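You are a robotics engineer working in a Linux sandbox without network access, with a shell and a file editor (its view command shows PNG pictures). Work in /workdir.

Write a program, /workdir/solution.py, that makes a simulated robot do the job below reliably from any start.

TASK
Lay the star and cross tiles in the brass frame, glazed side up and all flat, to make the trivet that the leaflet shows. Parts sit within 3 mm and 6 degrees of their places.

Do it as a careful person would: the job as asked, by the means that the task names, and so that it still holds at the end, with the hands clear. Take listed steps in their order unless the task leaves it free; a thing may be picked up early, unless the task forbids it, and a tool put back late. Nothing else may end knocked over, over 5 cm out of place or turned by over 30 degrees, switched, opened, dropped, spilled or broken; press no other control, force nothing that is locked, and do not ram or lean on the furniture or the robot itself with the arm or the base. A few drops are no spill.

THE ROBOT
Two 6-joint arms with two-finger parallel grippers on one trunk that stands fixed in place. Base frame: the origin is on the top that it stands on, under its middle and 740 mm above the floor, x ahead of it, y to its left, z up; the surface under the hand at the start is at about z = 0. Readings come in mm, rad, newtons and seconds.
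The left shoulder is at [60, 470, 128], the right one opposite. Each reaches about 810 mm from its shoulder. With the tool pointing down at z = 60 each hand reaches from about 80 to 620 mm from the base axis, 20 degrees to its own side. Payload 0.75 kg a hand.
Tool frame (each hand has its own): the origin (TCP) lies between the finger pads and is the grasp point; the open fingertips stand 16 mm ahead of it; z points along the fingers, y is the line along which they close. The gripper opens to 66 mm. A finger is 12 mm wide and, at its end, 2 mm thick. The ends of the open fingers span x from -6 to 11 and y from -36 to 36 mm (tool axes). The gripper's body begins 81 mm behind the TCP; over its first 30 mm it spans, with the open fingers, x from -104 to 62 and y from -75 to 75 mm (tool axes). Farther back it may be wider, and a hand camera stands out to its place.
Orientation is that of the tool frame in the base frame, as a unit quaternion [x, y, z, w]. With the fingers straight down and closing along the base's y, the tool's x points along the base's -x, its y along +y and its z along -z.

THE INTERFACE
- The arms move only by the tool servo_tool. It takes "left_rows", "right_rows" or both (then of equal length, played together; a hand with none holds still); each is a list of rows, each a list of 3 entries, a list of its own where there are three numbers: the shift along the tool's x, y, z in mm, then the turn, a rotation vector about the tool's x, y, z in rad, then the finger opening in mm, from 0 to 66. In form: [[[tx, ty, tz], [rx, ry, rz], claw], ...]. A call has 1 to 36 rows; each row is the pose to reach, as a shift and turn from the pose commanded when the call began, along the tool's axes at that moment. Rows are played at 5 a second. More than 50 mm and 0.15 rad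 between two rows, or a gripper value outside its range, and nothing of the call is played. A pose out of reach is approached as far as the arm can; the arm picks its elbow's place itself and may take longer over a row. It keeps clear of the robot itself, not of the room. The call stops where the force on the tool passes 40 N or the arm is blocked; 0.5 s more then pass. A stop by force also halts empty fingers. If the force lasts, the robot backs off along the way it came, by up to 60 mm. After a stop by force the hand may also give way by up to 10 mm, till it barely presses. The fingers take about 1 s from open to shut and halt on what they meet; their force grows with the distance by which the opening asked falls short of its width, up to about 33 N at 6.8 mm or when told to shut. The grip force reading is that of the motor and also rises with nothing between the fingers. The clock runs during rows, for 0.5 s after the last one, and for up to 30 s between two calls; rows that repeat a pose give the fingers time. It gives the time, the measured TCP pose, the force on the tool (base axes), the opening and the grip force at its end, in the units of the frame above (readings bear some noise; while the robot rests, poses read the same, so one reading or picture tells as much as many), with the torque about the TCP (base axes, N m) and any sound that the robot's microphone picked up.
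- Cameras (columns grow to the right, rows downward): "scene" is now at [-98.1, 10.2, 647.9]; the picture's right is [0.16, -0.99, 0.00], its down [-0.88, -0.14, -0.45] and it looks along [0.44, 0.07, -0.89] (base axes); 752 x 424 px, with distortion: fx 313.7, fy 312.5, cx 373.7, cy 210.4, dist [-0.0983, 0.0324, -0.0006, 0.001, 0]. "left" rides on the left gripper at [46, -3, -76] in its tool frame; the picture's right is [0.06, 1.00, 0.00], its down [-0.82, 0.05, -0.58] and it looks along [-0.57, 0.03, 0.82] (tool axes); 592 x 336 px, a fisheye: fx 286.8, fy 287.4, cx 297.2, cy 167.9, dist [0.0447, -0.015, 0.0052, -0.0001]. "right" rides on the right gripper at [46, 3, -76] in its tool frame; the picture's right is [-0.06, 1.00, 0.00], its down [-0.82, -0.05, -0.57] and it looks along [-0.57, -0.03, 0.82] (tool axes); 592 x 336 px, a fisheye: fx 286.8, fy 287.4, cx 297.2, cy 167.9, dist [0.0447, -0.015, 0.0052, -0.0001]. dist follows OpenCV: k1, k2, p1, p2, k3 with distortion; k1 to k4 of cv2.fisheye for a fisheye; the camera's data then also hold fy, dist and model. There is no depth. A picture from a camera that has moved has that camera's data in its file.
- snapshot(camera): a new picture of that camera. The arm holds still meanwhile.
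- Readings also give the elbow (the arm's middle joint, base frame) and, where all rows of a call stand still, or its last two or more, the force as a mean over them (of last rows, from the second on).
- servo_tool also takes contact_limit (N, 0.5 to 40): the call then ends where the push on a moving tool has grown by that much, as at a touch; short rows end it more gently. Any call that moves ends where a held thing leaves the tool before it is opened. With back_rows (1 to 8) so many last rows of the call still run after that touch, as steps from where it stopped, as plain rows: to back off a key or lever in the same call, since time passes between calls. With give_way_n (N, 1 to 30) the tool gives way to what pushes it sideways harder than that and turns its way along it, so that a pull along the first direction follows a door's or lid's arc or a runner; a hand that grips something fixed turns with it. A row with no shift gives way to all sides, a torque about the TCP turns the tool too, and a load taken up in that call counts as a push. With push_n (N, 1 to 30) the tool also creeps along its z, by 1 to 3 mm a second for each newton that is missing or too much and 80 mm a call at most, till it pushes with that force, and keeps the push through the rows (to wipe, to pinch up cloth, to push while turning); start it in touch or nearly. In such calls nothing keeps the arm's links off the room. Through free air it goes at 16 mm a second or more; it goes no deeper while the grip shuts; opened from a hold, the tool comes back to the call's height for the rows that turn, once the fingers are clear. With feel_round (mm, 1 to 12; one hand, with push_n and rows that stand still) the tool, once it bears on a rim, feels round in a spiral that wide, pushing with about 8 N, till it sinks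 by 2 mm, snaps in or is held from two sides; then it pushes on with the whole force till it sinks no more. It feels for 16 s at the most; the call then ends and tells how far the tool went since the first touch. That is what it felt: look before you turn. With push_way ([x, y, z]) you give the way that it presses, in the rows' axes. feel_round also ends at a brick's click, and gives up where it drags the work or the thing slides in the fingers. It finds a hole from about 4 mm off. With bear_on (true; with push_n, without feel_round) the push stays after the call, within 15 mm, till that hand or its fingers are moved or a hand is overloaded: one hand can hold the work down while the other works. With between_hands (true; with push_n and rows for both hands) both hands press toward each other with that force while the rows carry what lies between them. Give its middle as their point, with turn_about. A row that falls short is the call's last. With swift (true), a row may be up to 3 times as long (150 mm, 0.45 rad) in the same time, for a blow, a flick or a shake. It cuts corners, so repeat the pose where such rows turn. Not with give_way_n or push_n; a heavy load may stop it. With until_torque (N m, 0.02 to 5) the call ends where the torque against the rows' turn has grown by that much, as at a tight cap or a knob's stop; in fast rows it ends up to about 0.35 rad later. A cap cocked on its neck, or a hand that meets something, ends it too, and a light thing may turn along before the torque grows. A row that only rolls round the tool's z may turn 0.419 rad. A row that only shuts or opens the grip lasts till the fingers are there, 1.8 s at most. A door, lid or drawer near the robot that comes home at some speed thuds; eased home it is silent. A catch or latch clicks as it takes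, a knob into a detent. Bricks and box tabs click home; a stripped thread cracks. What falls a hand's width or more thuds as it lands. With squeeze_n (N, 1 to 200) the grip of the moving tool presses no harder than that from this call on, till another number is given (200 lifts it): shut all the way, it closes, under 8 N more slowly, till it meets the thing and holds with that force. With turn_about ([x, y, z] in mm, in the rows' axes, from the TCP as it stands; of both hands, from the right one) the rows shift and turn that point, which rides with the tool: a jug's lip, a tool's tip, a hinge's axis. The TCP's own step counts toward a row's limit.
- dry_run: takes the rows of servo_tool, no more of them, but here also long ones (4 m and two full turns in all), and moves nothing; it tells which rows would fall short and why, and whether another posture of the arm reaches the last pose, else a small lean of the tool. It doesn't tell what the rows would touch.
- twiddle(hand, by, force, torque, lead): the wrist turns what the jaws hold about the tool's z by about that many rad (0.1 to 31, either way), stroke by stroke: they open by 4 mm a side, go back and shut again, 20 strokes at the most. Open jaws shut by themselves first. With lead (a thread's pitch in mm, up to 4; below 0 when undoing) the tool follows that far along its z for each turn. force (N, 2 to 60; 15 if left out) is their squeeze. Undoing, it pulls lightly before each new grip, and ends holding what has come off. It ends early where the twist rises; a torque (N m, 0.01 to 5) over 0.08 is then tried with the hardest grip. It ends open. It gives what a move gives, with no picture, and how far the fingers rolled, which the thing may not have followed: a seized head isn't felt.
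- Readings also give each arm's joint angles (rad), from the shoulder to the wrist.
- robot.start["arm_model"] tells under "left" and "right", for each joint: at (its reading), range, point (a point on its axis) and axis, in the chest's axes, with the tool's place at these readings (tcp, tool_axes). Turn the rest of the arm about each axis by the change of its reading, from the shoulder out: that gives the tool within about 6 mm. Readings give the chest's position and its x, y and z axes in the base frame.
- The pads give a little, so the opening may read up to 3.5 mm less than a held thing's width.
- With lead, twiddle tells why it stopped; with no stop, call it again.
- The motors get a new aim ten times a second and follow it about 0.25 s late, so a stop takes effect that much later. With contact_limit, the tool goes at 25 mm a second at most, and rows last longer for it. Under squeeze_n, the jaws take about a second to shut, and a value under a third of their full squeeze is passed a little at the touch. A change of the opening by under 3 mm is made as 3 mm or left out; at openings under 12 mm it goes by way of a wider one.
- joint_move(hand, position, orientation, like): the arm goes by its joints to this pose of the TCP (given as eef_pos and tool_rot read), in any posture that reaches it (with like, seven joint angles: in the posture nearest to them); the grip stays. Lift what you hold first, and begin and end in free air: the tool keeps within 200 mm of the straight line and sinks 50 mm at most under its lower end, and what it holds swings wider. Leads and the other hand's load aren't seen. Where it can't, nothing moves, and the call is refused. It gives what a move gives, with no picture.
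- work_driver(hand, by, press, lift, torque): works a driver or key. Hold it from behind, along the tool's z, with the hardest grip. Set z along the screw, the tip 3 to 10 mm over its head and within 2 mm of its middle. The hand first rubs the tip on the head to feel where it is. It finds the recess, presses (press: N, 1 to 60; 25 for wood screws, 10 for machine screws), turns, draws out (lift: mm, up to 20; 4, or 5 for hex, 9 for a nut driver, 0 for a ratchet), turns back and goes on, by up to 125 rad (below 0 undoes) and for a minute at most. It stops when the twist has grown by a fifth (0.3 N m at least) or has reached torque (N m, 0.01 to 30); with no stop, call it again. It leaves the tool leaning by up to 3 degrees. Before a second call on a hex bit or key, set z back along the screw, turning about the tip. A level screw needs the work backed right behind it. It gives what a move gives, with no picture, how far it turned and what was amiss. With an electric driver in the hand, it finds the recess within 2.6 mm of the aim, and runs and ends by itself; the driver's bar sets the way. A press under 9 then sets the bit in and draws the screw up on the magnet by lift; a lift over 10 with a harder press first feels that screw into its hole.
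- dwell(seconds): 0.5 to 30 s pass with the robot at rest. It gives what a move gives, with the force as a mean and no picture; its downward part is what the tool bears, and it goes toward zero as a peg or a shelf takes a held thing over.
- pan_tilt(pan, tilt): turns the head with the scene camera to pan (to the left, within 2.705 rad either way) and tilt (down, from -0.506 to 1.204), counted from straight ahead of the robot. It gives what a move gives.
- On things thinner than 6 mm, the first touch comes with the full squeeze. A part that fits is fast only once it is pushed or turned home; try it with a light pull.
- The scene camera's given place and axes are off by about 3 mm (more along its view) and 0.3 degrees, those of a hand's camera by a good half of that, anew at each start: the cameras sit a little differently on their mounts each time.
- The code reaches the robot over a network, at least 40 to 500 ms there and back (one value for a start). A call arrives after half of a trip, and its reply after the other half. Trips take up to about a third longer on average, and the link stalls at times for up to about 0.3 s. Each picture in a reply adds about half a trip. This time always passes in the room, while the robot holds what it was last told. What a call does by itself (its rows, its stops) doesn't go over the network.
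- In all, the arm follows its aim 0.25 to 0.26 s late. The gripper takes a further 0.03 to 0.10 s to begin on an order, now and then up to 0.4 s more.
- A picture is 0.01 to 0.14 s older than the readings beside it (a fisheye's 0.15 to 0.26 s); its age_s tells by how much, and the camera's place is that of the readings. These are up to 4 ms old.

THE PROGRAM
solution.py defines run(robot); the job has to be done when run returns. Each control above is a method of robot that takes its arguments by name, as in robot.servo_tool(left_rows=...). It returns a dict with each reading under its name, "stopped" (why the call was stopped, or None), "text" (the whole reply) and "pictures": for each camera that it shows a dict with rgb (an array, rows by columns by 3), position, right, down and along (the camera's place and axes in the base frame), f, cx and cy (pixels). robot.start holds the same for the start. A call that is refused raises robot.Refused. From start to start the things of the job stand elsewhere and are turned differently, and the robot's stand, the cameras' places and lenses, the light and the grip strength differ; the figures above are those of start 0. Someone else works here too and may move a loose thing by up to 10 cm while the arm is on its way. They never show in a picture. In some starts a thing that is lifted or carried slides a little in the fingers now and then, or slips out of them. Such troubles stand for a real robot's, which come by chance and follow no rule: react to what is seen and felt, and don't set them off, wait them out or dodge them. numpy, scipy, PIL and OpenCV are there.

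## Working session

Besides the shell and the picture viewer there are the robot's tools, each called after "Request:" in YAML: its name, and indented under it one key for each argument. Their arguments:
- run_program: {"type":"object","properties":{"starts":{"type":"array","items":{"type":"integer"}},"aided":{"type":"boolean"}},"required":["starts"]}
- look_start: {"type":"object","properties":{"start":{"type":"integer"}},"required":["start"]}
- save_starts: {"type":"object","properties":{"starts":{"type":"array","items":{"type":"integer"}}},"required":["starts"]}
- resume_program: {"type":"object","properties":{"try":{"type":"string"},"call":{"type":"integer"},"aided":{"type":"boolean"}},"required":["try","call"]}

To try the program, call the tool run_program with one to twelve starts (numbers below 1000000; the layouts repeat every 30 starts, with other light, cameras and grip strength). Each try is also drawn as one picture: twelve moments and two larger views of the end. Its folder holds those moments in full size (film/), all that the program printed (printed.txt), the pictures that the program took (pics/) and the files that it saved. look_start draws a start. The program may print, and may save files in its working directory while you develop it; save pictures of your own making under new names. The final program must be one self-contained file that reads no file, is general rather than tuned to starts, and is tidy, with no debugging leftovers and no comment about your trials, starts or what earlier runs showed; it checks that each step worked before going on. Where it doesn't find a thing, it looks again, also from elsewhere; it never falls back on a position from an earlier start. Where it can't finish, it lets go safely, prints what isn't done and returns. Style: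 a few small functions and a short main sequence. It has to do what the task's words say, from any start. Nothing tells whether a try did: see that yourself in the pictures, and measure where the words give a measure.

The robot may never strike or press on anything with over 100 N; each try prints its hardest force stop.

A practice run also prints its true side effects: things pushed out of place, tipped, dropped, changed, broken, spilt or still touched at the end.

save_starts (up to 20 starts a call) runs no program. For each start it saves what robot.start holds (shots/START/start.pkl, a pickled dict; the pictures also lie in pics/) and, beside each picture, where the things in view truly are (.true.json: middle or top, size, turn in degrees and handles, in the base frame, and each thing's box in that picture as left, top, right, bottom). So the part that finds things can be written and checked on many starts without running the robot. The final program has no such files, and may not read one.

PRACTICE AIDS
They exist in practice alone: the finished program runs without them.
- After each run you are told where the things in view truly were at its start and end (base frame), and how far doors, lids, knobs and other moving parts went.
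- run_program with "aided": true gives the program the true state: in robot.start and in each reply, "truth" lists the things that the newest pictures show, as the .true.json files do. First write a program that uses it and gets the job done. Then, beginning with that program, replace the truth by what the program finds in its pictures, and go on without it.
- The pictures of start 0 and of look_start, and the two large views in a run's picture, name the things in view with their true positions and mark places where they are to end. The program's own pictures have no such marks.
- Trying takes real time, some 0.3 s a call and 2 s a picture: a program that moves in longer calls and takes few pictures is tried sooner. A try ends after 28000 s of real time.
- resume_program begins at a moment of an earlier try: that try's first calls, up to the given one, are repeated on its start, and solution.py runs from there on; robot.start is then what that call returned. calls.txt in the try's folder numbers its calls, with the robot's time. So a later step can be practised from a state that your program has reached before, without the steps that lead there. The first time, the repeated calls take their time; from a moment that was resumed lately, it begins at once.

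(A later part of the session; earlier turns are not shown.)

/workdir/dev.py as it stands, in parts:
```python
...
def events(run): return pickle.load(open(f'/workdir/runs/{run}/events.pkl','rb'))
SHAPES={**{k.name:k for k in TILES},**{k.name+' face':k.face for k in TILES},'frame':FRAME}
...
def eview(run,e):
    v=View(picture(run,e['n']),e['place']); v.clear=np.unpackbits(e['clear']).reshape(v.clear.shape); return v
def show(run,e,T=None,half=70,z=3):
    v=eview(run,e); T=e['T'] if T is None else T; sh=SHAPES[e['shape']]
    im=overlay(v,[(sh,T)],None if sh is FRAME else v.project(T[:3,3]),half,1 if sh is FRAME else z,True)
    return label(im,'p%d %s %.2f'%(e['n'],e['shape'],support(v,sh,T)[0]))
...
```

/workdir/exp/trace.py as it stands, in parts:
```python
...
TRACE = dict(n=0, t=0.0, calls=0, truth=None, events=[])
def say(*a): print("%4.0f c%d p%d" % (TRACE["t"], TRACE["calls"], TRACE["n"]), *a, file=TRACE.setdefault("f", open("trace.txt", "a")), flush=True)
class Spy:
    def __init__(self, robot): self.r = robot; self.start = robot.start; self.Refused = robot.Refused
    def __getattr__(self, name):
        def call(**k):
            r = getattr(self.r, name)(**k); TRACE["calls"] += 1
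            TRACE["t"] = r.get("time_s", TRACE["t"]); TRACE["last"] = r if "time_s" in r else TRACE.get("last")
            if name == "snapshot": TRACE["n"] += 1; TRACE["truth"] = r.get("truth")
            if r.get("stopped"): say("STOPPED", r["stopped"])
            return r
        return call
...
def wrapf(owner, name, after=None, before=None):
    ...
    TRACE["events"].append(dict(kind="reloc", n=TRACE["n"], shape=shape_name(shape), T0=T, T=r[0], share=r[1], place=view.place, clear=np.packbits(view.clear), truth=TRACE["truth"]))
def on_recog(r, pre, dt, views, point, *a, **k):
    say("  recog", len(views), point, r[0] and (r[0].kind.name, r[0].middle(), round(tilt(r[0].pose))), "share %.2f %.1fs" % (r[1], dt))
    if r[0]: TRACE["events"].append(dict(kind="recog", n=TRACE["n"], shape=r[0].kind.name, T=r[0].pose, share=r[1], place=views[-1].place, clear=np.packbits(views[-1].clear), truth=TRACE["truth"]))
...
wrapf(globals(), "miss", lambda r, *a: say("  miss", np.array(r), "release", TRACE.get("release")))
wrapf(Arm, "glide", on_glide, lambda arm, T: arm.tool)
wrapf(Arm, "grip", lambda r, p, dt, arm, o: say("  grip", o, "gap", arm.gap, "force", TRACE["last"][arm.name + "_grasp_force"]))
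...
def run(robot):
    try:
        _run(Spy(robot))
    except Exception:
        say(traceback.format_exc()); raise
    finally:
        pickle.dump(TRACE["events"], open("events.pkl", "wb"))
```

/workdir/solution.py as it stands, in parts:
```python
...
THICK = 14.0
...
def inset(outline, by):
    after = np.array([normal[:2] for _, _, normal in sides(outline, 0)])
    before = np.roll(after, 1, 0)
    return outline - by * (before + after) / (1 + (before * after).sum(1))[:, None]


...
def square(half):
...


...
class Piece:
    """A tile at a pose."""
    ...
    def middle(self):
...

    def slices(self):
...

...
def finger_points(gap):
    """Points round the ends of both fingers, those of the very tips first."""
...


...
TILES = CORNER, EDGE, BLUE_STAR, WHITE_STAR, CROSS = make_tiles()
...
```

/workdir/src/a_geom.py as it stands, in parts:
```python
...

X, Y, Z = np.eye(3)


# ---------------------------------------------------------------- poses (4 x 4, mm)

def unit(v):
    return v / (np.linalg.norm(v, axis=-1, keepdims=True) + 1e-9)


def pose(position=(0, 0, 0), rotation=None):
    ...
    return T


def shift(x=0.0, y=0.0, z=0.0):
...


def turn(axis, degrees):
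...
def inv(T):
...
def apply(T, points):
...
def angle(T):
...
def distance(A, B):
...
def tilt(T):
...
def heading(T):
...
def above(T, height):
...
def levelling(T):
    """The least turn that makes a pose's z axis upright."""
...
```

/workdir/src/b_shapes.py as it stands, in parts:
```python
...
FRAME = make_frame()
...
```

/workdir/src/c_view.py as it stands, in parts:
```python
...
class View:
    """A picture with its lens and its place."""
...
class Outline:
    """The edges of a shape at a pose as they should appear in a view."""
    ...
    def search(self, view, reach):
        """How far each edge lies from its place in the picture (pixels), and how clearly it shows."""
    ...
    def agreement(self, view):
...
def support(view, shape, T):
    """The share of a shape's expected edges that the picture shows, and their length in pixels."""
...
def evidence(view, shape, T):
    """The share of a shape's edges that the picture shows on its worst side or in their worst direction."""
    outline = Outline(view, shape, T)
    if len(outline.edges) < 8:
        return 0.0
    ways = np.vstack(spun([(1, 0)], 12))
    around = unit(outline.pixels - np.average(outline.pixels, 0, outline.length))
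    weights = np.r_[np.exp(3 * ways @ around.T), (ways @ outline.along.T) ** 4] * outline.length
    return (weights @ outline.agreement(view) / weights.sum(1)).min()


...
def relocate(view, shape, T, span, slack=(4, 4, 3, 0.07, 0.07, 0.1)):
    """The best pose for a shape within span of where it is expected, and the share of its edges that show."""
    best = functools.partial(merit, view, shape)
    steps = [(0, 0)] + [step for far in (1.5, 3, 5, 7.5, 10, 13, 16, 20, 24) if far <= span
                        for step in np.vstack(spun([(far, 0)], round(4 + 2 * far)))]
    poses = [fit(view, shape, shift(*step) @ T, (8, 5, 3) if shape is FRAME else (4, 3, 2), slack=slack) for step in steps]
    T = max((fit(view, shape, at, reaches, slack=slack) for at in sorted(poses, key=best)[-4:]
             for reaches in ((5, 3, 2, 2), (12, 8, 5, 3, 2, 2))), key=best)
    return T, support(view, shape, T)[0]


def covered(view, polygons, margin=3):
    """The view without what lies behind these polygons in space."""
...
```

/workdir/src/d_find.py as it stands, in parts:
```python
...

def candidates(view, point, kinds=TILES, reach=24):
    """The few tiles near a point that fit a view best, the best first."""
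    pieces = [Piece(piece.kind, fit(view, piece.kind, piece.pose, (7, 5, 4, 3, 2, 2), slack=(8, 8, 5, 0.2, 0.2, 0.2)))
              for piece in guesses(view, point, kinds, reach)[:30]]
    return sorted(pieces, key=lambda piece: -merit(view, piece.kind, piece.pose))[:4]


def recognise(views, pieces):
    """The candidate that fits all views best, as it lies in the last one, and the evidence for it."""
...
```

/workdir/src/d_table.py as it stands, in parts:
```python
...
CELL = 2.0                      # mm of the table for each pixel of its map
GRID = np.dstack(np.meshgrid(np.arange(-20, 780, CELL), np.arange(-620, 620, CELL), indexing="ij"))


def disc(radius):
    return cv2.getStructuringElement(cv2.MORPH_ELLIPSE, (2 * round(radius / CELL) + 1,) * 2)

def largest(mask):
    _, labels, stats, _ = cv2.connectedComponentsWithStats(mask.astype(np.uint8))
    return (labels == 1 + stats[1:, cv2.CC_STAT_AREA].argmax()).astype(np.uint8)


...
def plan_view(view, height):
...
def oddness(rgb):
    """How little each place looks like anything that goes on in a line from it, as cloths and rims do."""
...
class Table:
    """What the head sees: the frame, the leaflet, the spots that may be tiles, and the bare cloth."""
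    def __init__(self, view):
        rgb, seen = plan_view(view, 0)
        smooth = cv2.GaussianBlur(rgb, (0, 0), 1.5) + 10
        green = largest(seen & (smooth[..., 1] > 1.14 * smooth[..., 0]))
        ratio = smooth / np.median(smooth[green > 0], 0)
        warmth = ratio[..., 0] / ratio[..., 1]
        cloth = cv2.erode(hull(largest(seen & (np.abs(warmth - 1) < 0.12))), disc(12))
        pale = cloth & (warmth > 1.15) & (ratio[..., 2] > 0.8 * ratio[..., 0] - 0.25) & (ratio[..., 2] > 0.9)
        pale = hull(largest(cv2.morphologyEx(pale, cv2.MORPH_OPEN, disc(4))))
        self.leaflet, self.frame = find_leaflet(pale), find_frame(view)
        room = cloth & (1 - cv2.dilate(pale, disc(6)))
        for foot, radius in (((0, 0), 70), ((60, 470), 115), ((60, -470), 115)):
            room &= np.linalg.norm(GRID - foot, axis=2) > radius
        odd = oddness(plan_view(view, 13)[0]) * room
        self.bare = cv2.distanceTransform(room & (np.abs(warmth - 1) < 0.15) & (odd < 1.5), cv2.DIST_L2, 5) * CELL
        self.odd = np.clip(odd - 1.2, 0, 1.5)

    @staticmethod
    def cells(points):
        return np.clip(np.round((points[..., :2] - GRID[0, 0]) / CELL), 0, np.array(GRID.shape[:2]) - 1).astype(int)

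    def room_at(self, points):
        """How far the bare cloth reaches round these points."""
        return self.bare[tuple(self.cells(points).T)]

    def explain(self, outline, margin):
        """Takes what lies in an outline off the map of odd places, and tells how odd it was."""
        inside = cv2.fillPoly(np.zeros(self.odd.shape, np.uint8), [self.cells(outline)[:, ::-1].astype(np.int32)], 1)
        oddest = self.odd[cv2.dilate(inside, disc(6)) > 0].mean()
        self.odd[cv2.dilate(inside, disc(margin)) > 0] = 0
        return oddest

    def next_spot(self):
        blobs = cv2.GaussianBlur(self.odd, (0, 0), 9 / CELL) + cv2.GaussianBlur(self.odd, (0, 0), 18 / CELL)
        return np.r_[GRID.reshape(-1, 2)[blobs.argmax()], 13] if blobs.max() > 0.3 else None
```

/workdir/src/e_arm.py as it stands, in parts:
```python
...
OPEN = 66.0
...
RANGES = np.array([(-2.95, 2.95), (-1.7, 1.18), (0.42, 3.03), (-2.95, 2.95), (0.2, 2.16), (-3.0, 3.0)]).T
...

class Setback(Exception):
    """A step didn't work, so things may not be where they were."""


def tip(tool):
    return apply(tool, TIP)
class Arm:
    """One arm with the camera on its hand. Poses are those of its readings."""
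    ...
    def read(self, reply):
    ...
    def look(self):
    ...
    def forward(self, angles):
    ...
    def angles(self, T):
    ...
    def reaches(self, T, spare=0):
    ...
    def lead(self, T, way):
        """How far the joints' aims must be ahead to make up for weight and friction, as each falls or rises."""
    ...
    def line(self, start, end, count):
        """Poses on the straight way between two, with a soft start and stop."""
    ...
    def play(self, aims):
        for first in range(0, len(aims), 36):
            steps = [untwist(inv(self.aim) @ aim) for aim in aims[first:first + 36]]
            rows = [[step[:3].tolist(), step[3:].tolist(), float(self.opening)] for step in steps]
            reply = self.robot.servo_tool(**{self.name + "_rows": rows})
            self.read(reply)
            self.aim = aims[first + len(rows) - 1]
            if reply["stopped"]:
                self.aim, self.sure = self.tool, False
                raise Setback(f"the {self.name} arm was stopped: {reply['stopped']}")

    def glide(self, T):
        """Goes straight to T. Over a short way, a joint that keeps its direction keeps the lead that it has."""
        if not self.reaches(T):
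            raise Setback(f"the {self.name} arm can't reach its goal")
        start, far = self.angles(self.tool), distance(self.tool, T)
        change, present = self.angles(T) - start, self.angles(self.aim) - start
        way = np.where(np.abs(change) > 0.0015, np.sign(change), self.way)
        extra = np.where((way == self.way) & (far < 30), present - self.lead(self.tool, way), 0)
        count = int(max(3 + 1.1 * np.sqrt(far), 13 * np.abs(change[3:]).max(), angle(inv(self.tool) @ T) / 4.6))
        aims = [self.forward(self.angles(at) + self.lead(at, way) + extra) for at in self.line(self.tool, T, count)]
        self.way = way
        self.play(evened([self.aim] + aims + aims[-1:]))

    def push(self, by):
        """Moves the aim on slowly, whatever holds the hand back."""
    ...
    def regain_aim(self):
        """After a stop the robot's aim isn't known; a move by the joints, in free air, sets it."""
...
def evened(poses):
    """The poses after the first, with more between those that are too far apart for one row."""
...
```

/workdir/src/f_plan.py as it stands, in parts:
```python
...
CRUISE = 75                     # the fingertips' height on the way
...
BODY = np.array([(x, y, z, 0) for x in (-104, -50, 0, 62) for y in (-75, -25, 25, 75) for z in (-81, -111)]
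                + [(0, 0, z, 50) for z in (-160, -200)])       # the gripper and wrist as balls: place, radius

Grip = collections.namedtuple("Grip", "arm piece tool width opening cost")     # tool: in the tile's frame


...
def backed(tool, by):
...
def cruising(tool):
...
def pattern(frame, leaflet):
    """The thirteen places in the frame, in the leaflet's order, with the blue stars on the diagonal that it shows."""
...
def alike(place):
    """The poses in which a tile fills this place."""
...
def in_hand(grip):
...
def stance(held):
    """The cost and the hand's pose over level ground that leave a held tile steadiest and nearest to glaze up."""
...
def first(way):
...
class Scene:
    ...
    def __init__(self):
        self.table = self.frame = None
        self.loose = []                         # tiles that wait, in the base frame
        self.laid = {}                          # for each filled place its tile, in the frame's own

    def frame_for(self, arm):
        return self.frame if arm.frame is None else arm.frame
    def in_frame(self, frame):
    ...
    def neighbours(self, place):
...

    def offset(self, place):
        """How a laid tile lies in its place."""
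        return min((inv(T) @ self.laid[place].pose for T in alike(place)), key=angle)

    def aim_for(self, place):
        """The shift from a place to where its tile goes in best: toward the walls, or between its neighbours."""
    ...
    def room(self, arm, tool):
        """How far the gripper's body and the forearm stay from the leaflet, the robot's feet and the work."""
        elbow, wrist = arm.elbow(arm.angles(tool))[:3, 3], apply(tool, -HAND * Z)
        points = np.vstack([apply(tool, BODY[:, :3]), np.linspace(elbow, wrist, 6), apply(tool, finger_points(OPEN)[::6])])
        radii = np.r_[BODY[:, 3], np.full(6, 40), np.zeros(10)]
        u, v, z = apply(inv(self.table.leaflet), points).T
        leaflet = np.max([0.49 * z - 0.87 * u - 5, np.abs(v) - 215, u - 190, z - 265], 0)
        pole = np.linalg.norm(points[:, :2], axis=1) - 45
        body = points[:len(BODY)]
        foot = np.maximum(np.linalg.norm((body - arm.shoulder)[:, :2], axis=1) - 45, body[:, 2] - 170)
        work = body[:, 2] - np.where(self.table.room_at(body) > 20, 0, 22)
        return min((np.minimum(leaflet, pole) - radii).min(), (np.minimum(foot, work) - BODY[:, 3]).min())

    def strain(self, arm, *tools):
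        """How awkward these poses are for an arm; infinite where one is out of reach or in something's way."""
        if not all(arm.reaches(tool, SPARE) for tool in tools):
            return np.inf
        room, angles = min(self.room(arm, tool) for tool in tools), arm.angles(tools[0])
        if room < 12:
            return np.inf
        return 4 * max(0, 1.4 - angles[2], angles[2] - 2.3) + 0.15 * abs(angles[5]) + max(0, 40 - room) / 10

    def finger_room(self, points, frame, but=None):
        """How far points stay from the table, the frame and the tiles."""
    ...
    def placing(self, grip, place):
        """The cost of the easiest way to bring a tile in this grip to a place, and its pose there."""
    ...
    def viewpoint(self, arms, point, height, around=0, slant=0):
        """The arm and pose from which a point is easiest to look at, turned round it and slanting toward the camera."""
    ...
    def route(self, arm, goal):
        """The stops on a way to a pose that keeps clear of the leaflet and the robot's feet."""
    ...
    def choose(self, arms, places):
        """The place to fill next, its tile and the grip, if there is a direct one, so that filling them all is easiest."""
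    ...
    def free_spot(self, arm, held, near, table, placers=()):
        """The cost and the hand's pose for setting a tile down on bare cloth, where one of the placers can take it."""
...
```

```bash
cd /workdir; export OMP_NUM_THREADS=1 OPENBLAS_NUM_THREADS=1; cat > /tmp/r5.py <<'E'
exec(open('/workdir/dev.py').read())
rng=np.random.default_rng(int(sys.argv[1]))
R=collections.defaultdict(list)
for run in ('012_start1','012_start23','012_start3'):
    E=[e for e in events(run) if e['kind']=='reloc' and 'face' not in e['shape']]
    for e in E:
        sh=SHAPES[e['shape']]
        if rng.random()>(0.45 if sh is FRAME else 0.15): continue
        v=eview(run,e); a=rng.uniform(0,6.3); far=rng.uniform(12,70)
        T0=shift(far*np.cos(a),far*np.sin(a))@e['T']@turn(Z,rng.choice([0,0,5,15])*rng.normal())
        t=time.time(); T,s=relocate(v,sh,T0,13); t=time.time()-t
        ok=distance(T,e['T'])<2.5 and (angle(inv(T)@e['T'])<3 or getattr(sh,'folds',1)>1)
        R[(e['shape'].split()[-1],ok)].append((s,evidence(v,sh,T),support(v,sh,T)[1],distance(T,e['T']),t))
for k,r in sorted(R.items()):
    a=np.array(r); print(k,len(r),'share',np.percentile(a[:,0],[0,50,90,100]),'evid',np.percentile(a[:,1],[0,50,90,100]),'t %.1f'%a[:,4].mean())
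    if not k[1]: print('   ',a[np.argsort(-a[:,1])[:5],:4].round(2).tolist())
E
python3 /tmp/r5.py 0 > /tmp/a.txt & python3 /tmp/r5.py 1 > /tmp/b.txt; wait; cat /tmp/a.txt /tmp/b.txt
```

```text
('corner', np.False_) 16 share [0.   0.21 0.48 0.51] evid [0.  0.  0.3 0.4] t 0.3
    [[0.51, 0.4, 471.87, 7.11], [0.51, 0.38, 768.14, 10.16], [0.32, 0.21, 531.57, 6.51], [0.45, 0.14, 661.33, 6.89], [0.39, 0.14, 186.31, 33.4]]
('corner', np.True_) 2 share [0.71 0.75 0.78 0.79] evid [0.6  0.62 0.63 0.63] t 0.5
('cross', np.False_) 6 share [0.06 0.24 0.28 0.29] evid [0.   0.11 0.19 0.2 ] t 0.7
    [[0.28, 0.2, 1093.85, 39.94], [0.28, 0.18, 977.15, 48.83], [0.29, 0.16, 309.32, 52.98], [0.21, 0.06, 1123.71, 31.33], [0.12, 0.04, 910.57, 36.61]]
('edge', np.False_) 13 share [0.   0.1  0.6  0.88] evid [0.   0.   0.27 0.66] t 0.4
    [[0.88, 0.66, 15.79, 44.46], [0.66, 0.3, 21.27, 48.43], [0.37, 0.14, 1232.34, 5.01], [0.25, 0.07, 1196.82, 36.11], [0.1, 0.01, 210.16, 48.78]]
('edge', np.True_) 6 share [0.74 0.83 0.91 0.92] evid [0.52 0.78 0.88 0.88] t 0.6
('frame', np.False_) 106 share [0.   0.21 0.54 0.93] evid [0.   0.05 0.22 0.66] t 0.7
    [[0.93, 0.66, 424.3, 22.81], [0.8, 0.48, 622.29, 14.72], [0.64, 0.35, 606.81, 7.44], [0.54, 0.34, 1182.71, 14.1], [0.62, 0.3, 767.36, 4.12]]
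('frame', np.True_) 8 share [0.58 0.76 0.88 0.92] evid [0.39 0.67 0.84 0.89] t 0.7
('star', np.False_) 53 share [0.   0.13 0.19 0.39] evid [0.   0.01 0.13 0.21] t 1.0
    [[0.39, 0.21, 329.55, 62.59], [0.23, 0.19, 2260.25, 7.08], [0.21, 0.16, 2311.8, 9.71], [0.26, 0.16, 732.37, 59.28], [0.16, 0.14, 2663.36, 11.66]]
('star', True) 4 share [0.88 0.92 0.92 0.92] evid [0.84 0.87 0.88 0.88] t 1.2
('corner', np.False_) 15 share [0.   0.03 0.45 0.51] evid [0.   0.   0.21 0.32] t 0.4
    [[0.39, 0.32, 763.73, 17.56], [0.49, 0.23, 638.33, 6.26], [0.51, 0.18, 70.89, 34.67], [0.13, 0.02, 865.32, 19.09], [0.03, 0.01, 281.58, 43.9]]
('cross', np.False_) 1 share [0. 0. 0. 0.] evid [0. 0. 0. 0.] t 0.7
    [[0.0, 0.0, 349.46, 70.91]]
('edge', np.False_) 22 share [0.   0.13 0.34 0.52] evid [0.   0.01 0.13 0.25] t 0.4
    [[0.42, 0.25, 523.92, 14.2], [0.26, 0.13, 1340.53, 3.94], [0.26, 0.13, 1024.45, 31.85], [0.21, 0.11, 814.3, 36.83], [0.52, 0.09, 1489.58, 5.74]]
('frame', np.False_) 126 share [0.   0.23 0.5  0.72] evid [0.   0.05 0.22 0.48] t 0.7
    [[0.61, 0.48, 1709.59, 3.2], [0.72, 0.44, 1048.06, 29.38], [0.55, 0.37, 962.85, 33.33], [0.5, 0.29, 872.23, 37.79], [0.49, 0.29, 933.58, 13.91]]
('frame', np.True_) 8 share [0.58 0.79 0.9  0.9 ] evid [0.42 0.68 0.84 0.87] t 0.7
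('star', np.False_) 44 share [0.   0.15 0.21 0.27] evid [0.   0.02 0.13 0.2 ] t 1.0
    [[0.27, 0.2, 2418.6, 30.92], [0.24, 0.2, 2524.97, 5.5], [0.22, 0.18, 2128.29, 9.39], [0.19, 0.17, 2364.76, 7.97], [0.2, 0.13, 2103.08, 36.86]]
('star', np.True_) 7 share [0.27 0.91 0.93 0.94] evid [0.13 0.87 0.88 0.89] t 1.2
```

```bash
cd /workdir; grep -h -E "STOPPED|SETBACK" runs/012_start{4,3,1,23}/trace.txt | cut -c1-220 | head -20; grep -n -B14 -m1 "STOPPED" runs/012_start4/trace.txt | cut -c1-170; python3 - <<'E'
import re,glob,numpy as np
for run in sorted(glob.glob('runs/012_*')):
    big=[]
    L=open(run+'/trace.txt').read().split('\n')
    inlay=False
    for l in L:
        if ' LAY ' in l: inlay=True
        if 'grip' in l: inlay=False
        m=re.search(r'reloc (corner|edge|blue star|white star|cross) share (\S+) len \d+ moved \[([^\]]*)\] \[([^\]]*)\]',l)
        if m and inlay:
            d=np.linalg.norm(np.array(m[3].split(),float)); a=np.linalg.norm(np.array(m[4].split(),float))
            if d>1 or a>2.5: big.append((l[:5],m[1],round(float(d),1),round(float(a),1)))
    print(run,big)
E
```

```text
 756 c346 p135 STOPPED stopped in row 24 (left hand): the held thing left the tool; the commanded pose is now the measured one
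 756 c346 p135 SETBACK the left arm was stopped: stopped in row 24 (left hand): the held thing left the tool; the commanded pose is now the measured one
 960 c405 p156 SETBACK not found: corner
1301 c494 p191 SETBACK not found: corner
1618 c578 p224 SETBACK not found: corner
1960 c667 p259 SETBACK not found: corner
2309 c756 p294 SETBACK not found: corner
2657 c845 p329 SETBACK not found: corner
3006 c934 p364 SETBACK not found: corner
3356 c1023 p399 SETBACK not found: corner
3742 c1122 p438 SETBACK not found: corner
3864 c1185 p464 SETBACK a white star tile isn't where it was
3975 c1249 p493 SETBACK the hand doesn't come to rest where it should
 340 c125 p46 SETBACK a corner tile isn't where it was
1013 c444 p176 SETBACK the hand doesn't come to rest where it should
1122 c503 p202 SETBACK the hand doesn't come to rest where it should
1228 c560 p227 SETBACK the hand doesn't come to rest where it should
1346 c623 p255 SETBACK the hand doesn't come to rest where it should
1459 c684 p282 SETBACK the hand doesn't come to rest where it should
1573 c745 p309 SETBACK the hand doesn't come to rest where it should
474- 734 c335 p130   grip 66.0 gap 65.9 force 0.1
475- 734 c336 p131   reloc blue star share 0.92 len 1985 moved [ 0.4 -1.1  1.4] [-0.1  0.1 -0.1] 1.0s
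476- 738 c337 p131   glide l 30 to [248.  346.7  45. ] err [0.8 0.1 1. ] [ 0.2 -0.   0.1] F [-0.1  0.1  1.9]
477- 738 c338 p132   reloc blue star share 0.91 len 2524 moved [-1.1 -2.3 -0.1] [-0.1  0.1 -0.5] 0.3s
478- 741 c339 p132   glide l 15 to [247.9 346.2  30.8] err [-0.6 -0.2 -0.3] [-0.2 -0.  -0.2] F [-0.5 -0.2  1.8]
479- 741 c340 p133   reloc blue star share 0.91 len 2817 moved [-1.1 -1.4 -0.2] [-0.   0.2 -0.2] 0.4s
480- 741 c340 p133   miss [ 0.3 13. ] release 7.5
481- 744 c341 p133   glide l 13 to [247.3 346.   17.5] err [ 0.8  0.  -0.2] [-0.2 -0.1 -0.1] F [ 0.4 -0.3  1.9]
482- 744 c342 p134   reloc blue star share 0.93 len 3142 moved [-0.8 -1.1 -0.3] [-0.1  0.  -0.2] 0.2s
483- 744 c342 p134   miss [ 1.4 -0. ] release 7.5
484- 746 c343 p134   grip 0 gap 53.4 force 32.5
485- 750 c344 p134   glide l 58 to [248.3 346.9  75. ] err [ 0.4 -0.5  1.3] [-0.1  0.1 -0.1] F [ 0.7 -0.2 -2.3]
486- 750 c345 p135   reloc blue star share 0.93 len 2975 moved [1.6 1.4 0.7] [ 0.2 -0.   0.4] 0.3s
487- 750 c345 p135 LAY 9 held off [ 0.2 -0.   0.5] [ 0.2  0.5 -0.1]
488: 756 c346 p135 STOPPED stopped in row 24 (left hand): the held thing left the tool; the commanded pose is now the measured one
runs/012_start1 [(' 423 ', 'corner', 1.6, 3.3), (' 426 ', 'corner', 1.2, 3.0), (' 432 ', 'corner', 1.5, 3.3), (' 435 ', 'corner', 1.1, 3.2), (' 449 ', 'corner', 1.2, 3.0), (' 568 ', 'corner', 1.1, 1.0), (' 571 ', 'corner', 1.9, 0.7), (' 574 ', 'corner', 1.2, 1.4), (' 577 ', 'corner', 1.4, 0.5), (' 580 ', 'corner', 1.2, 1.4), (' 678 ', 'edge', 1.0, 3.8), (' 889 ', 'blue star', 2.7, 0.2)]
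runs/012_start22 []
runs/012_start23 [(' 337 ', 'corner', 1.1, 0.9), (' 348 ', 'corner', 1.1, 0.8), (' 352 ', 'corner', 1.4, 1.1), (' 359 ', 'corner', 1.8, 1.4)]
runs/012_start26 []
runs/012_start3 [(' 472 ', 'corner', 1.2, 1.3)]
runs/012_start4 [(' 304 ', 'corner', 1.1, 1.0), (' 307 ', 'corner', 1.1, 0.6), (' 374 ', 'corner', 1.3, 2.5), (' 437 ', 'corner', 1.5, 1.9)]
```

```bash
cd /workdir; export OMP_NUM_THREADS=1 OPENBLAS_NUM_THREADS=1; cat > /tmp/sub.py <<'E'
def sub(path,a,b):
    path='/workdir/src/'+path; s=open(path).read(); assert s.count(a)==1,(path,a,s.count(a)); open(path,'w').write(s.replace(a,b))
def between(path,a,b,new):
    path='/workdir/src/'+path; s=open(path).read(); i=s.index(a); j=s.index(b,i) if b else len(s); open(path,'w').write(s[:i]+new+s[j:])
E
cp /tmp/sub.py exp/sub.py; python3 - <<'E'
exec(open('/tmp/sub.py').read())
sub('a_geom.py','''X, Y, Z = np.eye(3)
''','''X, Y, Z = np.eye(3)


class Setback(Exception):
    """A step didn't work, so things may not be where they were."""
''')
sub('e_arm.py','''class Setback(Exception):
    """A step didn't work, so things may not be where they were."""


''','')
# --- views
sub('c_view.py','''    weights = np.r_[np.exp(3 * ways @ around.T), (ways @ outline.along.T) ** 4] * outline.length
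    return (weights @ outline.agreement(view) / weights.sum(1)).min()''','''    weights = np.r_[np.exp(3 * ways @ around.T - 3), (ways @ outline.along.T) ** 4] * outline.length
    return (weights @ outline.agreement(view) / np.maximum(weights.sum(1), 25)).min()''')
sub('c_view.py','''and the share of its edges that show."""
    best''','''and how well it shows there (0 to 1)."""
    best''')
sub('c_view.py','''    return T, support(view, shape, T)[0]
''','''    return T, (support(view, shape, T)[0] + evidence(view, shape, T)) / 2
''')
sub('d_find.py','''def candidates(view, point, kinds=TILES, reach=24):
    """The few tiles near a point that fit a view best, the best first."""''','''def candidates(view, point, kinds=TILES, reach=24, known=()):
    """The few tiles near a point that fit a view best, other than those that are known."""''')
sub('d_find.py','''    return sorted(pieces, key=lambda piece: -merit''','''    pieces = [piece for piece in pieces if not any(
        other.kind is piece.kind and np.linalg.norm(other.middle() - piece.middle()) < 14 for other in known)]
    return sorted(pieces, key=lambda piece: -merit''')
# --- table
sub('d_table.py','''    _, labels, stats, _ = cv2.connectedComponentsWithStats(mask.astype(np.uint8))
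''','''    count, labels, stats, _ = cv2.connectedComponentsWithStats(mask.astype(np.uint8))
    if count < 2:
        raise Setback("the table and the leaflet aren't to be seen")
''')
between('d_table.py','        room = cloth &',None,'''        room = cloth & (1 - cv2.dilate(pale, disc(6)))
        feet = np.min([np.linalg.norm(GRID - (x, y), axis=2) - radius for x, y, radius in FEET], 0)
        odd = oddness(plan_view(view, 13)[0]) * (room & (feet > 0))
        self.odd = np.clip(odd - 1.2, 0, 1.5)
        bare = room & (feet > 55) & (np.abs(warmth - 1) < 0.15) & (odd < 1.5)
        self.bare = cv2.distanceTransform(bare, cv2.DIST_L2, 5) * CELL

    @staticmethod
    def cells(points):
        return np.clip(np.round((points[..., :2] - GRID[0, 0]) / CELL), 0, np.array(GRID.shape[:2]) - 1).astype(int)

    def room_at(self, points):
        """How far the bare cloth reaches round these points."""
        return self.bare[tuple(self.cells(points).T)]

    def region(self, outline, margin):
        inside = cv2.fillPoly(np.zeros(self.odd.shape, np.uint8), [self.cells(outline)[:, ::-1].astype(np.int32)], 1)
        return cv2.dilate(inside, disc(margin)) > 0

    def explain(self, piece):
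        """Takes a known tile off the map of odd places, where it may show a little off."""
        self.odd[self.region(piece.slices()[0], 10)] = 0
        self.odd[self.region(piece.slices()[0], 20)] *= 0.5

    def next_spot(self, blanks):
        """The oddest spot, where each look in vain counts against those round it."""
        blobs = cv2.GaussianBlur(self.odd, (0, 0), 9 / CELL) + cv2.GaussianBlur(self.odd, (0, 0), 18 / CELL)
        for blank in blanks:
            blobs *= 1 - 0.65 * np.exp(-(np.linalg.norm(GRID - blank[:2], axis=2) / 32) ** 4)
        return np.r_[GRID.reshape(-1, 2)[blobs.argmax()], 13]
''')
sub('d_table.py','''indexing="ij"))


def disc''','''indexing="ij"))
FEET = (0, 0, 70), (60, 470, 120), (60, -470, 120)      # what the robot stands on or hides: x, y, radius


def disc''')
# --- arm
sub('e_arm.py','''            if reply["stopped"]:
                self.aim, self.sure = self.tool, False
                raise Setback(f"the {self.name} arm was stopped: {reply['stopped']}")
''','''            trouble = reply["stopped"] or next((key for key in reply if "out of reach" in key), None)
            if trouble:
                self.lose_aim(trouble)

    def lose_aim(self, trouble):
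        self.aim, self.sure = self.tool, False
        raise Setback(f"the {self.name} arm didn't get there: {trouble}")
''')
sub('e_arm.py','''        if not self.reaches(T):
            raise Setback(f"the {self.name} arm can't reach its goal")
''','')
sub('e_arm.py','''        aims = [self.forward(self.angles(at) + self.lead(at, way) + extra) for at in self.line(self.tool, T, count)]
        self.way = way
        self.play(evened([self.aim] + aims + aims[-1:]))
''','''        aims = [self.forward(np.clip(self.angles(at) + self.lead(at, way) + extra, *RANGES))
                for at in self.line(self.tool, T, count)]
        self.way = way
        self.play(evened([self.aim] + aims + aims[-1:]))
        if self.sure and (distance(self.tool, T) > 22 or angle(inv(self.tool) @ T) > 6):
            self.lose_aim("it came to rest far off")
''')
# --- plan
sub('f_plan.py','''
Grip = coll''','''WARDS = np.array([(4, 40, -50, 146), (4, -40, -50, 146), (40, 0, -180, 160), (0, 0, 0, 143)])   # kept from the arm's foot

Grip = coll''')
sub('f_plan.py','''        self.laid = {}                          # for each filled place its tile, in the frame's own
''','''        self.laid = {}                          # for each filled place its tile, in the frame's own
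        self.failures = []                      # poses of a hand after which something went wrong
''')
sub('f_plan.py','''        body = points[:len(BODY)]
        foot = np.maximum(np.linalg.norm((body - arm.shoulder)[:, :2], axis=1) - 45, body[:, 2] - 170)
        work = body[:, 2] - np.where(self.table.room_at(body) > 20, 0, 22)
        return min((np.minimum(leaflet, pole) - radii).min(), (np.minimum(foot, work) - BODY[:, 3]).min())
''','''        body, wards = points[:len(BODY)], apply(tool, WARDS[:, :3])
        foot = np.hypot(np.linalg.norm((wards - arm.shoulder)[:, :2], axis=1), np.maximum(0, wards[:, 2] - 45))
        work = body[:, 2] - np.where(self.table.room_at(body) > 20, 0, 22)
        return min((np.minimum(leaflet, pole) - radii).min(), (foot - WARDS[:, 3]).min() + 12, (work - BODY[:, 3]).min())
''')
sub('f_plan.py','''        return 4 * max(0, 1.4 - angles[2], angles[2] - 2.3) + 0.15 * abs(angles[5]) + max(0, 40 - room) / 10
''','''        failed = sum(np.exp(-(angle(inv(tool) @ failure) / 20) ** 2) for tool in tools for failure in self.failures
                     if distance(tool, failure) < 30)
        return (4 * max(0, 1.4 - angles[2], angles[2] - 2.3) + 0.15 * abs(angles[5]) + (max(0, 40 - room) / 12) ** 2
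                + 4 * failed)
''')
sub('f_plan.py','''    def offset(self, place):''','''    def strays(self):
        """The loose tiles that lie in or on the frame."""
        return [piece for piece in self.loose
                if np.abs(apply(inv(self.frame), piece.slices()[0])[:, :2]).max(1).min() < 68]

    def offset(self, place):''')
E
cat > src/g_job.py <<'E'


# ---------------------------------------------------------------- getting about and looking

SIDES = (0, 0), (110, 15), (-110, 15)           # how far round a thing each further look goes, and how it slants


def miss(tool, goal, up):
    """How far the hand is beside a goal (mm, with its turn counted in), and how far above it."""
    off = tip(tool) - tip(goal)
    return max(np.linalg.norm(np.cross(off, up)), angle(inv(goal) @ tool) / 2), off @ up


def as_read(goal, tool, ground):
    """A goal that the hand's camera shows, with the way there corrected by the lean that level ground seems to have."""
    way = tip(goal) - tip(tool)
    return pose(apply(levelling(ground), way) - way) @ goal if tilt(ground) < 8 else goal


class Eyes(Scene):
    """Brings the cameras where they are needed, and keeps the scene up to date."""

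    def __init__(self, robot):
        super().__init__()
        self.robot, self.arms = robot, [Arm(robot, "left"), Arm(robot, "right")]
        self.places, self.bound_for = [], None
        self.hints, self.blanks = [], []        # spots where a tile should be, and those that had none
        self.unchecked = []                     # filled places that want a look

    def move(self, arm, tool):
        if tip(arm.tool)[2] < CRUISE - 15:
            arm.glide(cruising(backed(arm.tool, 15)))
        arm.regain_aim()
        for stop in self.route(arm, tool) if self.table else [tool]:
            arm.glide(stop)

    def park(self, arms):
        for arm in arms:
            if distance(arm.tool, arm.home) > 30:
                self.move(arm, arm.home)

    def travel(self, arm, tool):
        """Brings a hand to a pose over the work, with the other one out of the way."""
        self.bound_for = tool
        self.park(other for other in self.arms if other is not arm)
        self.move(arm, tool)

    def overview(self, pan=0.0):
        self.robot.pan_tilt(pan=pan, tilt=1.0)
        return Table(View(self.robot.snapshot(camera="scene")["pictures"]["scene"]))

    def survey(self):
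        """Looks at the table from the head, and forgets the tiles that aren't where they were."""
        self.park(self.arms)
        table = next((table for table in map(self.overview, (0.0, 0.2, -0.2)) if table.frame is not None), None)
        if table is None:
            raise Setback("the frame isn't to be seen")
        frame = table.frame
        if self.frame is None:
            self.places = pattern(frame, table.leaflet)
        else:
            frame = frame @ turn(Z, 90 * round((heading(self.frame) - heading(frame)) / 90))
            if distance(frame, self.frame) > 5 or angle(inv(frame) @ self.frame) > 3:
                for arm in self.arms:
                    arm.frame = None
        self.table, self.frame = table, frame
        self.loose = [piece for piece in self.loose if table.odd[table.region(piece.slices()[0], 6)].mean() > 0.15]
        table.odd[table.region(apply(frame, np.c_[square(80), np.zeros(4)]), 8)] = 0.2
        for piece in self.loose:
            table.explain(piece)

    def identify(self, spot, first_side):
        """The tile at a spot that isn't known yet, seen from more sides unless it clearly lies glaze up."""
        views, pieces, arms, piece, sure = [], [], self.arms, None, 0
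        for around, slant in SIDES:
            arm, tool = self.viewpoint(arms, spot, 70, first_side + around, slant)
            if arm is not None:
                self.travel(arm, tool)
                views, arms = views + [arm.look()], [arm]
                pieces += candidates(views[-1], spot, known=self.loose + self.in_frame(self.frame_for(arm)))
                piece, sure = recognise(views, pieces) if pieces else (None, 0)
                if sure > 0.6 and (tilt(piece.pose) < 40 or len(views) > 1):
                    break
        return arms[0], piece if sure > 0.39 else None

    def missing(self):
        wanted = collections.Counter(place.kind for place in self.places if place not in self.laid)
        return wanted - collections.Counter(piece.kind for piece in self.loose)

    def search(self):
        """Looks from near by at the likeliest spot for a tile that is missing."""
        spot = self.hints.pop() if self.hints else self.table.next_spot(self.blanks)
        arm, piece = self.identify(spot, 55 * sum(np.linalg.norm(spot - blank) < 25 for blank in self.blanks))
        if piece is None:
            self.blanks.append(spot)
            return self.survey()
        self.loose.append(piece)
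        self.table.explain(piece)
        if piece in self.strays() and tilt(piece.pose) < 40:
            self.adopt(arm, piece)

    def adopt(self, arm, piece):
        """Counts a tile that the hand's camera has found in the frame as laid, if it is about where it belongs."""
        self.see_frame(arm, arm.look(), 13)
        T = inv(arm.frame) @ piece.pose
        for place in self.places:
            if place.kind is piece.kind and place not in self.laid and distance(place.pose, T) < 12:
                self.loose.remove(piece)
                self.laid[place] = Piece(piece.kind, T)
                self.see_laid(arm, arm.look(), place)

    def see_frame(self, arm, view, span):
        frame = self.frame_for(arm)
        tiles = self.in_frame(frame) + self.strays() + ([Piece(arm.held.kind, arm.tool @ arm.held.pose)] if arm.held else [])
        arm.frame, sure = relocate(covered(view, [cut for piece in tiles for cut in piece.slices()]), FRAME, frame,
                                   24 if arm.frame is None else span)
        if sure < 0.4:
            arm.frame = None
            raise Setback("the frame isn't where it was")

    def see_piece(self, arm, piece, span):
        T, sure = relocate(arm.look(), piece.kind, piece.pose, span)
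        if sure < 0.37:
            self.loose.remove(piece)
            self.hints.append(piece.middle())
            raise Setback(f"the {piece.kind.name} tile isn't where it was")
        piece.pose = T

    def see_held(self, arm, view):
        """Measures the tile in the fingers, and tells whether it is there."""
        held = arm.held
        T, sure = relocate(view, held.kind, arm.tool @ held.pose, 3, (2, 2, 2, 0.05, 0.05, 0.05))
        for piece in candidates(view, apply(arm.tool, held.middle()), [held.kind], 16) if sure < 0.5 else ():
            other, surer = relocate(view, held.kind, min(alike(piece), key=lambda at: angle(inv(at) @ T)), 0)
            if surer > sure:
                T, sure = other, surer
        if sure > 0.33:
            held.pose = inv(arm.tool) @ T
        return sure > 0.33

    def see_laid(self, arm, view, place):
        """Measures a laid tile in the frame, and tells whether it is there."""
        piece = self.laid[place]
        T, sure = relocate(view, piece.kind.face, arm.frame @ piece.pose, 5)
        T = inv(arm.frame) @ T
        there = sure > 0.5 and T[2, 3] > THICK / 2 - 4
        if tilt(T) < 4 and T[2, 3] < THICK / 2 + 2.5:
            eye = apply(inv(arm.frame), view.place[:3, 3])
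            way = T[:3, 3] + THICK / 2 * Z - eye
            T = pose(eye + way * (THICK - eye[2]) / way[2] - THICK / 2 * Z) @ turn(Z, heading(T))
        if there:
            piece.pose = T
        return there

    def inspect(self, arm, span):
        """Measures the unchecked tiles that the hand's camera sees well."""
        view = arm.look()
        self.see_frame(arm, view, span)
        for place in list(self.unchecked):
            face, T = place.kind.face, arm.frame @ place.pose
            clear = len(Outline(view, face, T).edges) > 0.6 * len(face.edges) and distance(view.place, T) < 190
            if clear and self.see_laid(arm, view, place):
                self.unchecked.remove(place)

    def look_at_frame(self, arms, point, height, *side):
        arm, tool = self.viewpoint(arms, apply(self.frame, point), height, *side)
        if arm is not None:
            self.travel(arm, tool)
            self.inspect(arm, 13)

    def check(self, place):
        """Looks for a laid tile from several sides, and counts it as missing if it isn't there."""
        for side in SIDES:
            self.look_at_frame(self.arms, self.laid[place].middle(), 60, *side)
            if place not in self.unchecked:
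                return
        self.unchecked.remove(place)
        self.hints.append(apply(self.frame, self.laid.pop(place).middle()))


# ---------------------------------------------------------------- handling tiles

class Job(Eyes):
    def __init__(self, robot):
        super().__init__(robot)
        self.nudges, self.upset = collections.Counter(), True

    def lower(self, arm, sight, leeway, up=Z):
        """Comes straight down on a goal from a height that is clear, and again from above while the hand is off.

        sight(span) looks, and gives the goal and that height."""
        goal, clear = sight(13)
        for attempt in range(7):
            for height in (clear + 14, clear):
                arm.glide(pose(height * up) @ goal)
                goal, clear = sight(5)
            beside, over = miss(arm.tool, goal, up)
            if beside < leeway + attempt / 6:
                arm.glide(pose(-over * up) @ arm.tool)
                goal, clear = sight(3)
                beside, over = miss(arm.tool, goal, up)
                if beside < leeway + 0.4 + attempt / 6 and abs(over) < 1.3 + attempt / 6:
                    return
        raise Setback("the hand doesn't come to rest where it should")

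    def take(self, grip):
        arm, piece = grip.arm, grip.piece

        def sight(span):
            self.see_piece(arm, piece, span)
            goal = piece.pose @ grip.tool
            top = apply(piece.pose, piece.kind.corners)[:, 2].max()
            return as_read(goal, arm.tool, piece.pose), top + 6 - tip(goal)[2]

        self.travel(arm, cruising(backed(piece.pose @ grip.tool, 25)))
        arm.grip(grip.opening)
        closing = (piece.pose @ grip.tool)[:3, 1]
        self.lower(arm, sight, 2, unit(Z - closing[2] * closing) if abs(closing[2]) > 0.1 else Z)
        self.loose.remove(piece)
        self.hints.append(piece.middle())
        arm.grip(0)
        if not -4 < arm.gap - grip.width < 2.5:
            arm.grip(grip.opening)
            raise Setback(f"the fingers didn't close on the {piece.kind.name} tile as they should")
        arm.held, self.hints = Piece(piece.kind, inv(arm.tool) @ piece.pose), []
        arm.glide(cruising(arm.tool))
        if not self.see_held(arm, arm.look()):
            raise Setback(f"the {piece.kind.name} tile didn't come up well")

    def release_height(self, arm, seated, opening):
        """How far over its seat a tile is when the fingers are as low as they can go with room to open."""
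        points = np.vstack([finger_points(gap) for gap in np.linspace(arm.gap, opening, 3)])
        return next((height for height in np.arange(0.5, 12, 0.5)
                     if self.finger_room(apply(above(seated, height), points), arm.frame) > 1), None)

    def lay(self, grip, place):
        arm, seat = grip.arm, self.aim_for(place) @ self.placing(grip, place)[1]

        def sight(span):
            view = arm.look()
            if not self.see_held(arm, view):
                raise Setback(f"the {place.kind.name} tile has slipped")
            self.see_frame(arm, view, span)
            seated = arm.frame @ seat @ inv(arm.held.pose)
            height = self.release_height(arm, seated, grip.opening)
            if height is None or not arm.reaches(seated):
                raise Setback(f"there is no room to lay the {place.kind.name} tile")
            goal = seated @ pose(height * arm.held.pose[:3, 2])
            return as_read(goal, arm.tool, arm.frame), max(11, THICK + 3 - height)

        self.travel(arm, cruising(arm.frame @ seat @ inv(arm.held.pose)))
        self.unchecked = list(self.laid) if place is self.places[-1] else self.neighbours(place)
        self.lower(arm, sight, 1.1)
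        arm.held, self.laid[place], self.nudges[place] = None, Piece(place.kind, seat), 0
        self.unchecked.append(place)
        arm.grip(grip.opening)
        arm.glide(above(arm.tool, 35))
        arm.grip(OPEN)
        self.inspect(arm, 5)

    def set_down(self, arm, tool):
        """Rests the held tile on the table, lets go, and pushes it over if it stands between the fingers."""
        self.travel(arm, cruising(above(tool, 50)))
        self.see_held(arm, arm.look())
        tool = above(tool, -apply(tool @ arm.held.pose, arm.held.kind.corners)[:, 2].min())
        arm.glide(above(tool, 14))
        arm.glide(above(tool, -8))
        arm.play(arm.line(arm.aim, above(arm.tool, -3), 4)[1:])
        piece, upright = Piece(arm.held.kind, arm.tool @ arm.held.pose), abs(arm.held.pose[1, 2]) > 0.7
        arm.held = None
        self.hints.append(piece.middle() * (1, 1, 0) + 10 * Z)
        arm.grip(OPEN if upright else min(OPEN, arm.gap + 16))
        if upright:
            self.topple(arm, piece)
        arm.glide(backed(arm.tool, 25))
        arm.grip(OPEN)

    def topple(self, arm, piece):
        """Pushes a standing tile over onto its back, with a finger that rises as the glazed face does."""
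        T, sure = relocate(arm.look(), piece.kind, piece.pose, 5)
        T = T if sure > 0.37 else piece.pose
        front, heights = unit(T[:3, 2] * (1, 1, 0)), apply(T, piece.kind.corners)[:, 2]
        inner = inset(piece.kind.outline, 4)
        spot = max(apply(T, np.c_[inner, np.full(len(inner), THICK / 2)]), key=lambda point: point[2])
        spot[2] = min(spot[2], heights.min() + 0.72 * np.ptp(heights))
        start = pose(spot + (4 - OPEN / 2) * front - tip(arm.tool)) @ arm.tool
        arm.glide(start)
        arm.glide(pose(8 * Z - 30 * front) @ start)
        self.hints[-1] -= 15 * front

    def rehandle(self, piece, place=None):
        """Takes a tile to bare cloth, to get it glaze up or into reach; where it is hemmed in, a neighbour instead."""
        self.survey()
        if piece not in self.loose:
            return
        placers = self.placers(self.arms, piece, place) if place else ()
        near = [other for other in self.loose if distance(other.pose, piece.pose) < 100]
        for other in sorted(near, key=lambda other: distance(other.pose, piece.pose)):
            grips = sorted(self.grips(self.arms, other), key=lambda grip: grip.cost + stance(in_hand(grip))[0])[:3]
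            cost, tool, grip = min([(np.inf, None, None)] + [
                (*self.free_spot(grip.arm, in_hand(grip), other.middle(), self.table, placers if other is piece else ()), grip)
                for grip in grips], key=first)
            if cost < np.inf:
                self.take(grip)
                return self.set_down(grip.arm, tool)
        self.loose.remove(piece)
        self.hints.append(piece.middle())
        raise Setback(f"there is no way to take the {piece.kind.name} tile")

    def nudge(self, place):
        """Slides a laid tile home with the shut fingertips resting on its face."""
        piece = self.laid[place]
        spot = np.array([-4.8, -4.8, THICK / 2] if piece.kind is CORNER else [0, 0, THICK / 2])
        arm, tool = self.viewpoint(self.arms, apply(self.frame @ piece.pose, spot), 60)
        if arm is None:
            raise Setback("the frame is out of reach")

        def sight(span):
            view = arm.look()
            self.see_frame(arm, view, span)
            self.see_laid(arm, view, place)
            goal = pose(apply(arm.frame @ piece.pose, spot) + 2 * Z - tip(tool)) @ tool
            return as_read(goal, arm.tool, arm.frame), 11

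        self.travel(arm, tool)
        arm.grip(0)
        self.unchecked = self.neighbours(place) + [place]
        self.lower(arm, sight, 2)
        arm.push(-4 * Z)
        for _ in range(8):
            sight(3)
            way = (place.pose[:3, 3] - piece.pose[:3, 3]) * (1, 1, 0)
            if np.linalg.norm(way) < 1.2 and tilt(piece.pose) < 1:
                break
            arm.push(1.2 * arm.frame[:3, :3] @ unit(way))
        arm.push(12 * Z)
        arm.glide(above(arm.tool, 35))
        arm.grip(OPEN)
        self.inspect(arm, 5)

    def astray(self):
        """The filled places whose tiles don't lie flat and well within the tolerance."""
        return [place for place in self.laid
                if np.linalg.norm(self.offset(place)[:3, 3]) > 2.4 or angle(self.offset(place)) > 3.9]

    def mend(self, place):
        """Slides a tile home; one that lies far off or won't go is counted as loose, if the fingers can get at it."""
        self.nudges[place] += 1
        off, laid = self.offset(place), self.laid.pop(place)
        piece = Piece(place.kind, self.frame @ laid.pose)
        hopeless = self.nudges[place] > 2 or np.linalg.norm(off[:2, 3]) > 8 or abs(heading(off)) > 12
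        if hopeless and any(self.grips(self.arms, piece)):
            self.loose.append(piece)
        else:
            self.laid[place] = laid
            self.nudge(place)

    def lay_next(self):
        empty = [place for place in self.places if place not in self.laid]
        place, piece, grip = self.choose(self.arms, [place for place in empty if place.kind is empty[0].kind])
        if grip is None:
            self.rehandle(piece, place)
        elif grip.arm.frame is None:
            self.look_at_frame([grip.arm], 0 * Z, 110)
        else:
            self.take(grip)
            self.lay(grip, place)

    def free_hands(self):
        """Sets down what a hand still holds, or notes where it was lost."""
        for arm in self.arms:
            if arm.held:
                arm.grip(0)
                if arm.gap < 4:
                    self.hints.append(tip(arm.tool) * (1, 1, 0) + 13 * Z)
                    arm.held, self.unchecked = None, list(self.laid)
                else:
                    self.move(arm, cruising(arm.tool))
                    tool = self.free_spot(arm, arm.held, tip(arm.tool), self.overview())[1]
                    if tool is None:
                        raise Setback("there is no room to set a tile down")
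                    self.set_down(arm, tool)
            self.move(arm, cruising(arm.tool))
            arm.grip(OPEN)

    def step(self):
        """Does what is most pressing, and tells whether there was anything."""
        askew = [piece for piece in self.loose if tilt(piece.pose) > 50]
        if self.upset:
            self.free_hands()
            self.survey()
            self.upset = False
        elif self.missing():
            self.search()
        elif self.strays():
            self.unchecked = list(self.laid)
            self.rehandle(self.strays()[0])
        elif self.unchecked:
            self.check(self.unchecked[0])
        elif self.astray():
            self.mend(self.astray()[0])
        elif len(self.laid) == len(self.places):
            return False
        elif askew:
            self.rehandle(askew[0])
        else:
            self.lay_next()
        return True

    def note_setback(self):
        self.failures += [] if self.bound_for is None else [self.bound_for]
        self.bound_for, self.upset = None, True

    def undone(self):
        left = [f"one {place.kind.name} tile isn't laid" for place in self.places if place not in self.laid]
        left += [f"one {place.kind.name} tile doesn't sit well" for place in self.astray()]
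        left += [f"one {place.kind.name} tile isn't checked" for place in self.unchecked]
        return left if self.places else ["the frame wasn't found"]


def run(robot):
    job = Job(robot)
    for _ in range(140):
        try:
            if not job.step():
                break
        except (Setback, robot.Refused) as setback:
            print("Taking a new look:", setback)
            job.note_setback()
    try:
        job.free_hands()
        job.park(job.arms)
    except (Setback, robot.Refused) as setback:
        print("The hands may not be clear:", setback)
    print("Not done: " + "; ".join(job.undone()) if job.undone() else "The trivet is laid.")
E
python3 - <<'E'
exec(open('/tmp/sub.py').read())
p='../exp/trace.py'
sub(p,'''            r = getattr(self.r, name)(**k); TRACE["calls"] += 1''','''            if TRACE["t"] > CAP: raise TimeUp()
            r = getattr(self.r, name)(**k); TRACE["calls"] += 1''')
sub(p,'class Spy:','CAP = 2300\nclass TimeUp(Exception): pass\nclass Spy:')
sub(p,'def on_recog(r, pre, dt, views, point, *a, **k):\n    say("  recog", len(views), point,','def on_recog(r, pre, dt, views, *a, **k):\n    say("  recog", len(views), TRACE["spot"],')
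sub(p,'wrapf(Arm, "glide"','wrapf(Eyes, "identify", None, lambda j, spot, side: TRACE.update(spot=spot))\nwrapf(Eyes, "check", None, lambda j, p: say("CHECK", j.places.index(p)))\nwrapf(Eyes, "adopt", lambda r, p, dt, j, a, q: say("ADOPT", q not in j.loose))\nwrapf(Arm, "glide"')
sub(p,'''    except Exception:''','''    except TimeUp:
        say("TIME UP"); print("TIME UP")
    except Exception:''')
E
python3 build.py exp/trace.py; python3 -m pyflakes solution.py 2>&1 | head; cat /tmp/t8.py | head -40
```

```text
1515 lines
python3.13: No module named pyflakes
exec(open('/workdir/dev.py').read())
class R: pass
for st in (1,3,22,26):
    D=pickle.load(open(f'/workdir/runs/007_start{st}/log.pkl','rb'))
    pic=[e for e in D['log'] if e['kind']=='snap' and e['hand']=='scene'][0]['r']['pictures']['scene']
    r=R(); r.start=pickle.load(open(f'/workdir/shots/{st}/start.pkl','rb'))
    j=Job(r); j.table=Table(View(pic)); j.frame=j.table.frame; j.places=pattern(j.frame,j.table.leaflet)
    truth=[x for x in alltruth(st) if x['name'] in KIND]
    j.loose=[Piece(KIND[x['name']],truepose(x)) for x in truth]
    for kind,T in ((CORNER,turn(X,90)),(EDGE,turn(X,90)),(EDGE,turn(X,90)@turn(Z,135)),(CORNER,turn(X,180)),(EDGE,turn(X,180)),(CROSS,turn(X,180)),(BLUE_STAR,turn(X,180)),(CORNER,np.eye(4))):
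        T=shift(300,-250)@turn(Z,20)@T; T=above(T,-apply(T,kind.corners)[:,2].min()); p=Piece(kind,T); j.loose=[p]
        t=time.time()
        G=sorted(j.grips(j.arms,p),key=lambda g:g.cost+stance(in_hand(g))[0])
        if not G: print(kind.name,'none'); continue
        g=G[0]; pl=j.placers(j.arms,p,j.places[2]) if tilt(T)<1 else ()
        c,tool=j.free_spot(g.arm,in_hand(g),p.middle(),j.table,pl)
        print(st,kind.name,round(tilt(T)),len(G),'lean',round(180-tilt(T@g.tool)),'cost %.1f'%c,tool is not None and (tip(tool),round(180-tilt(tool)),round(tilt(tool@inv(g.tool)))),'%.1fs'%(time.time()-t))
    if st==3: break
```

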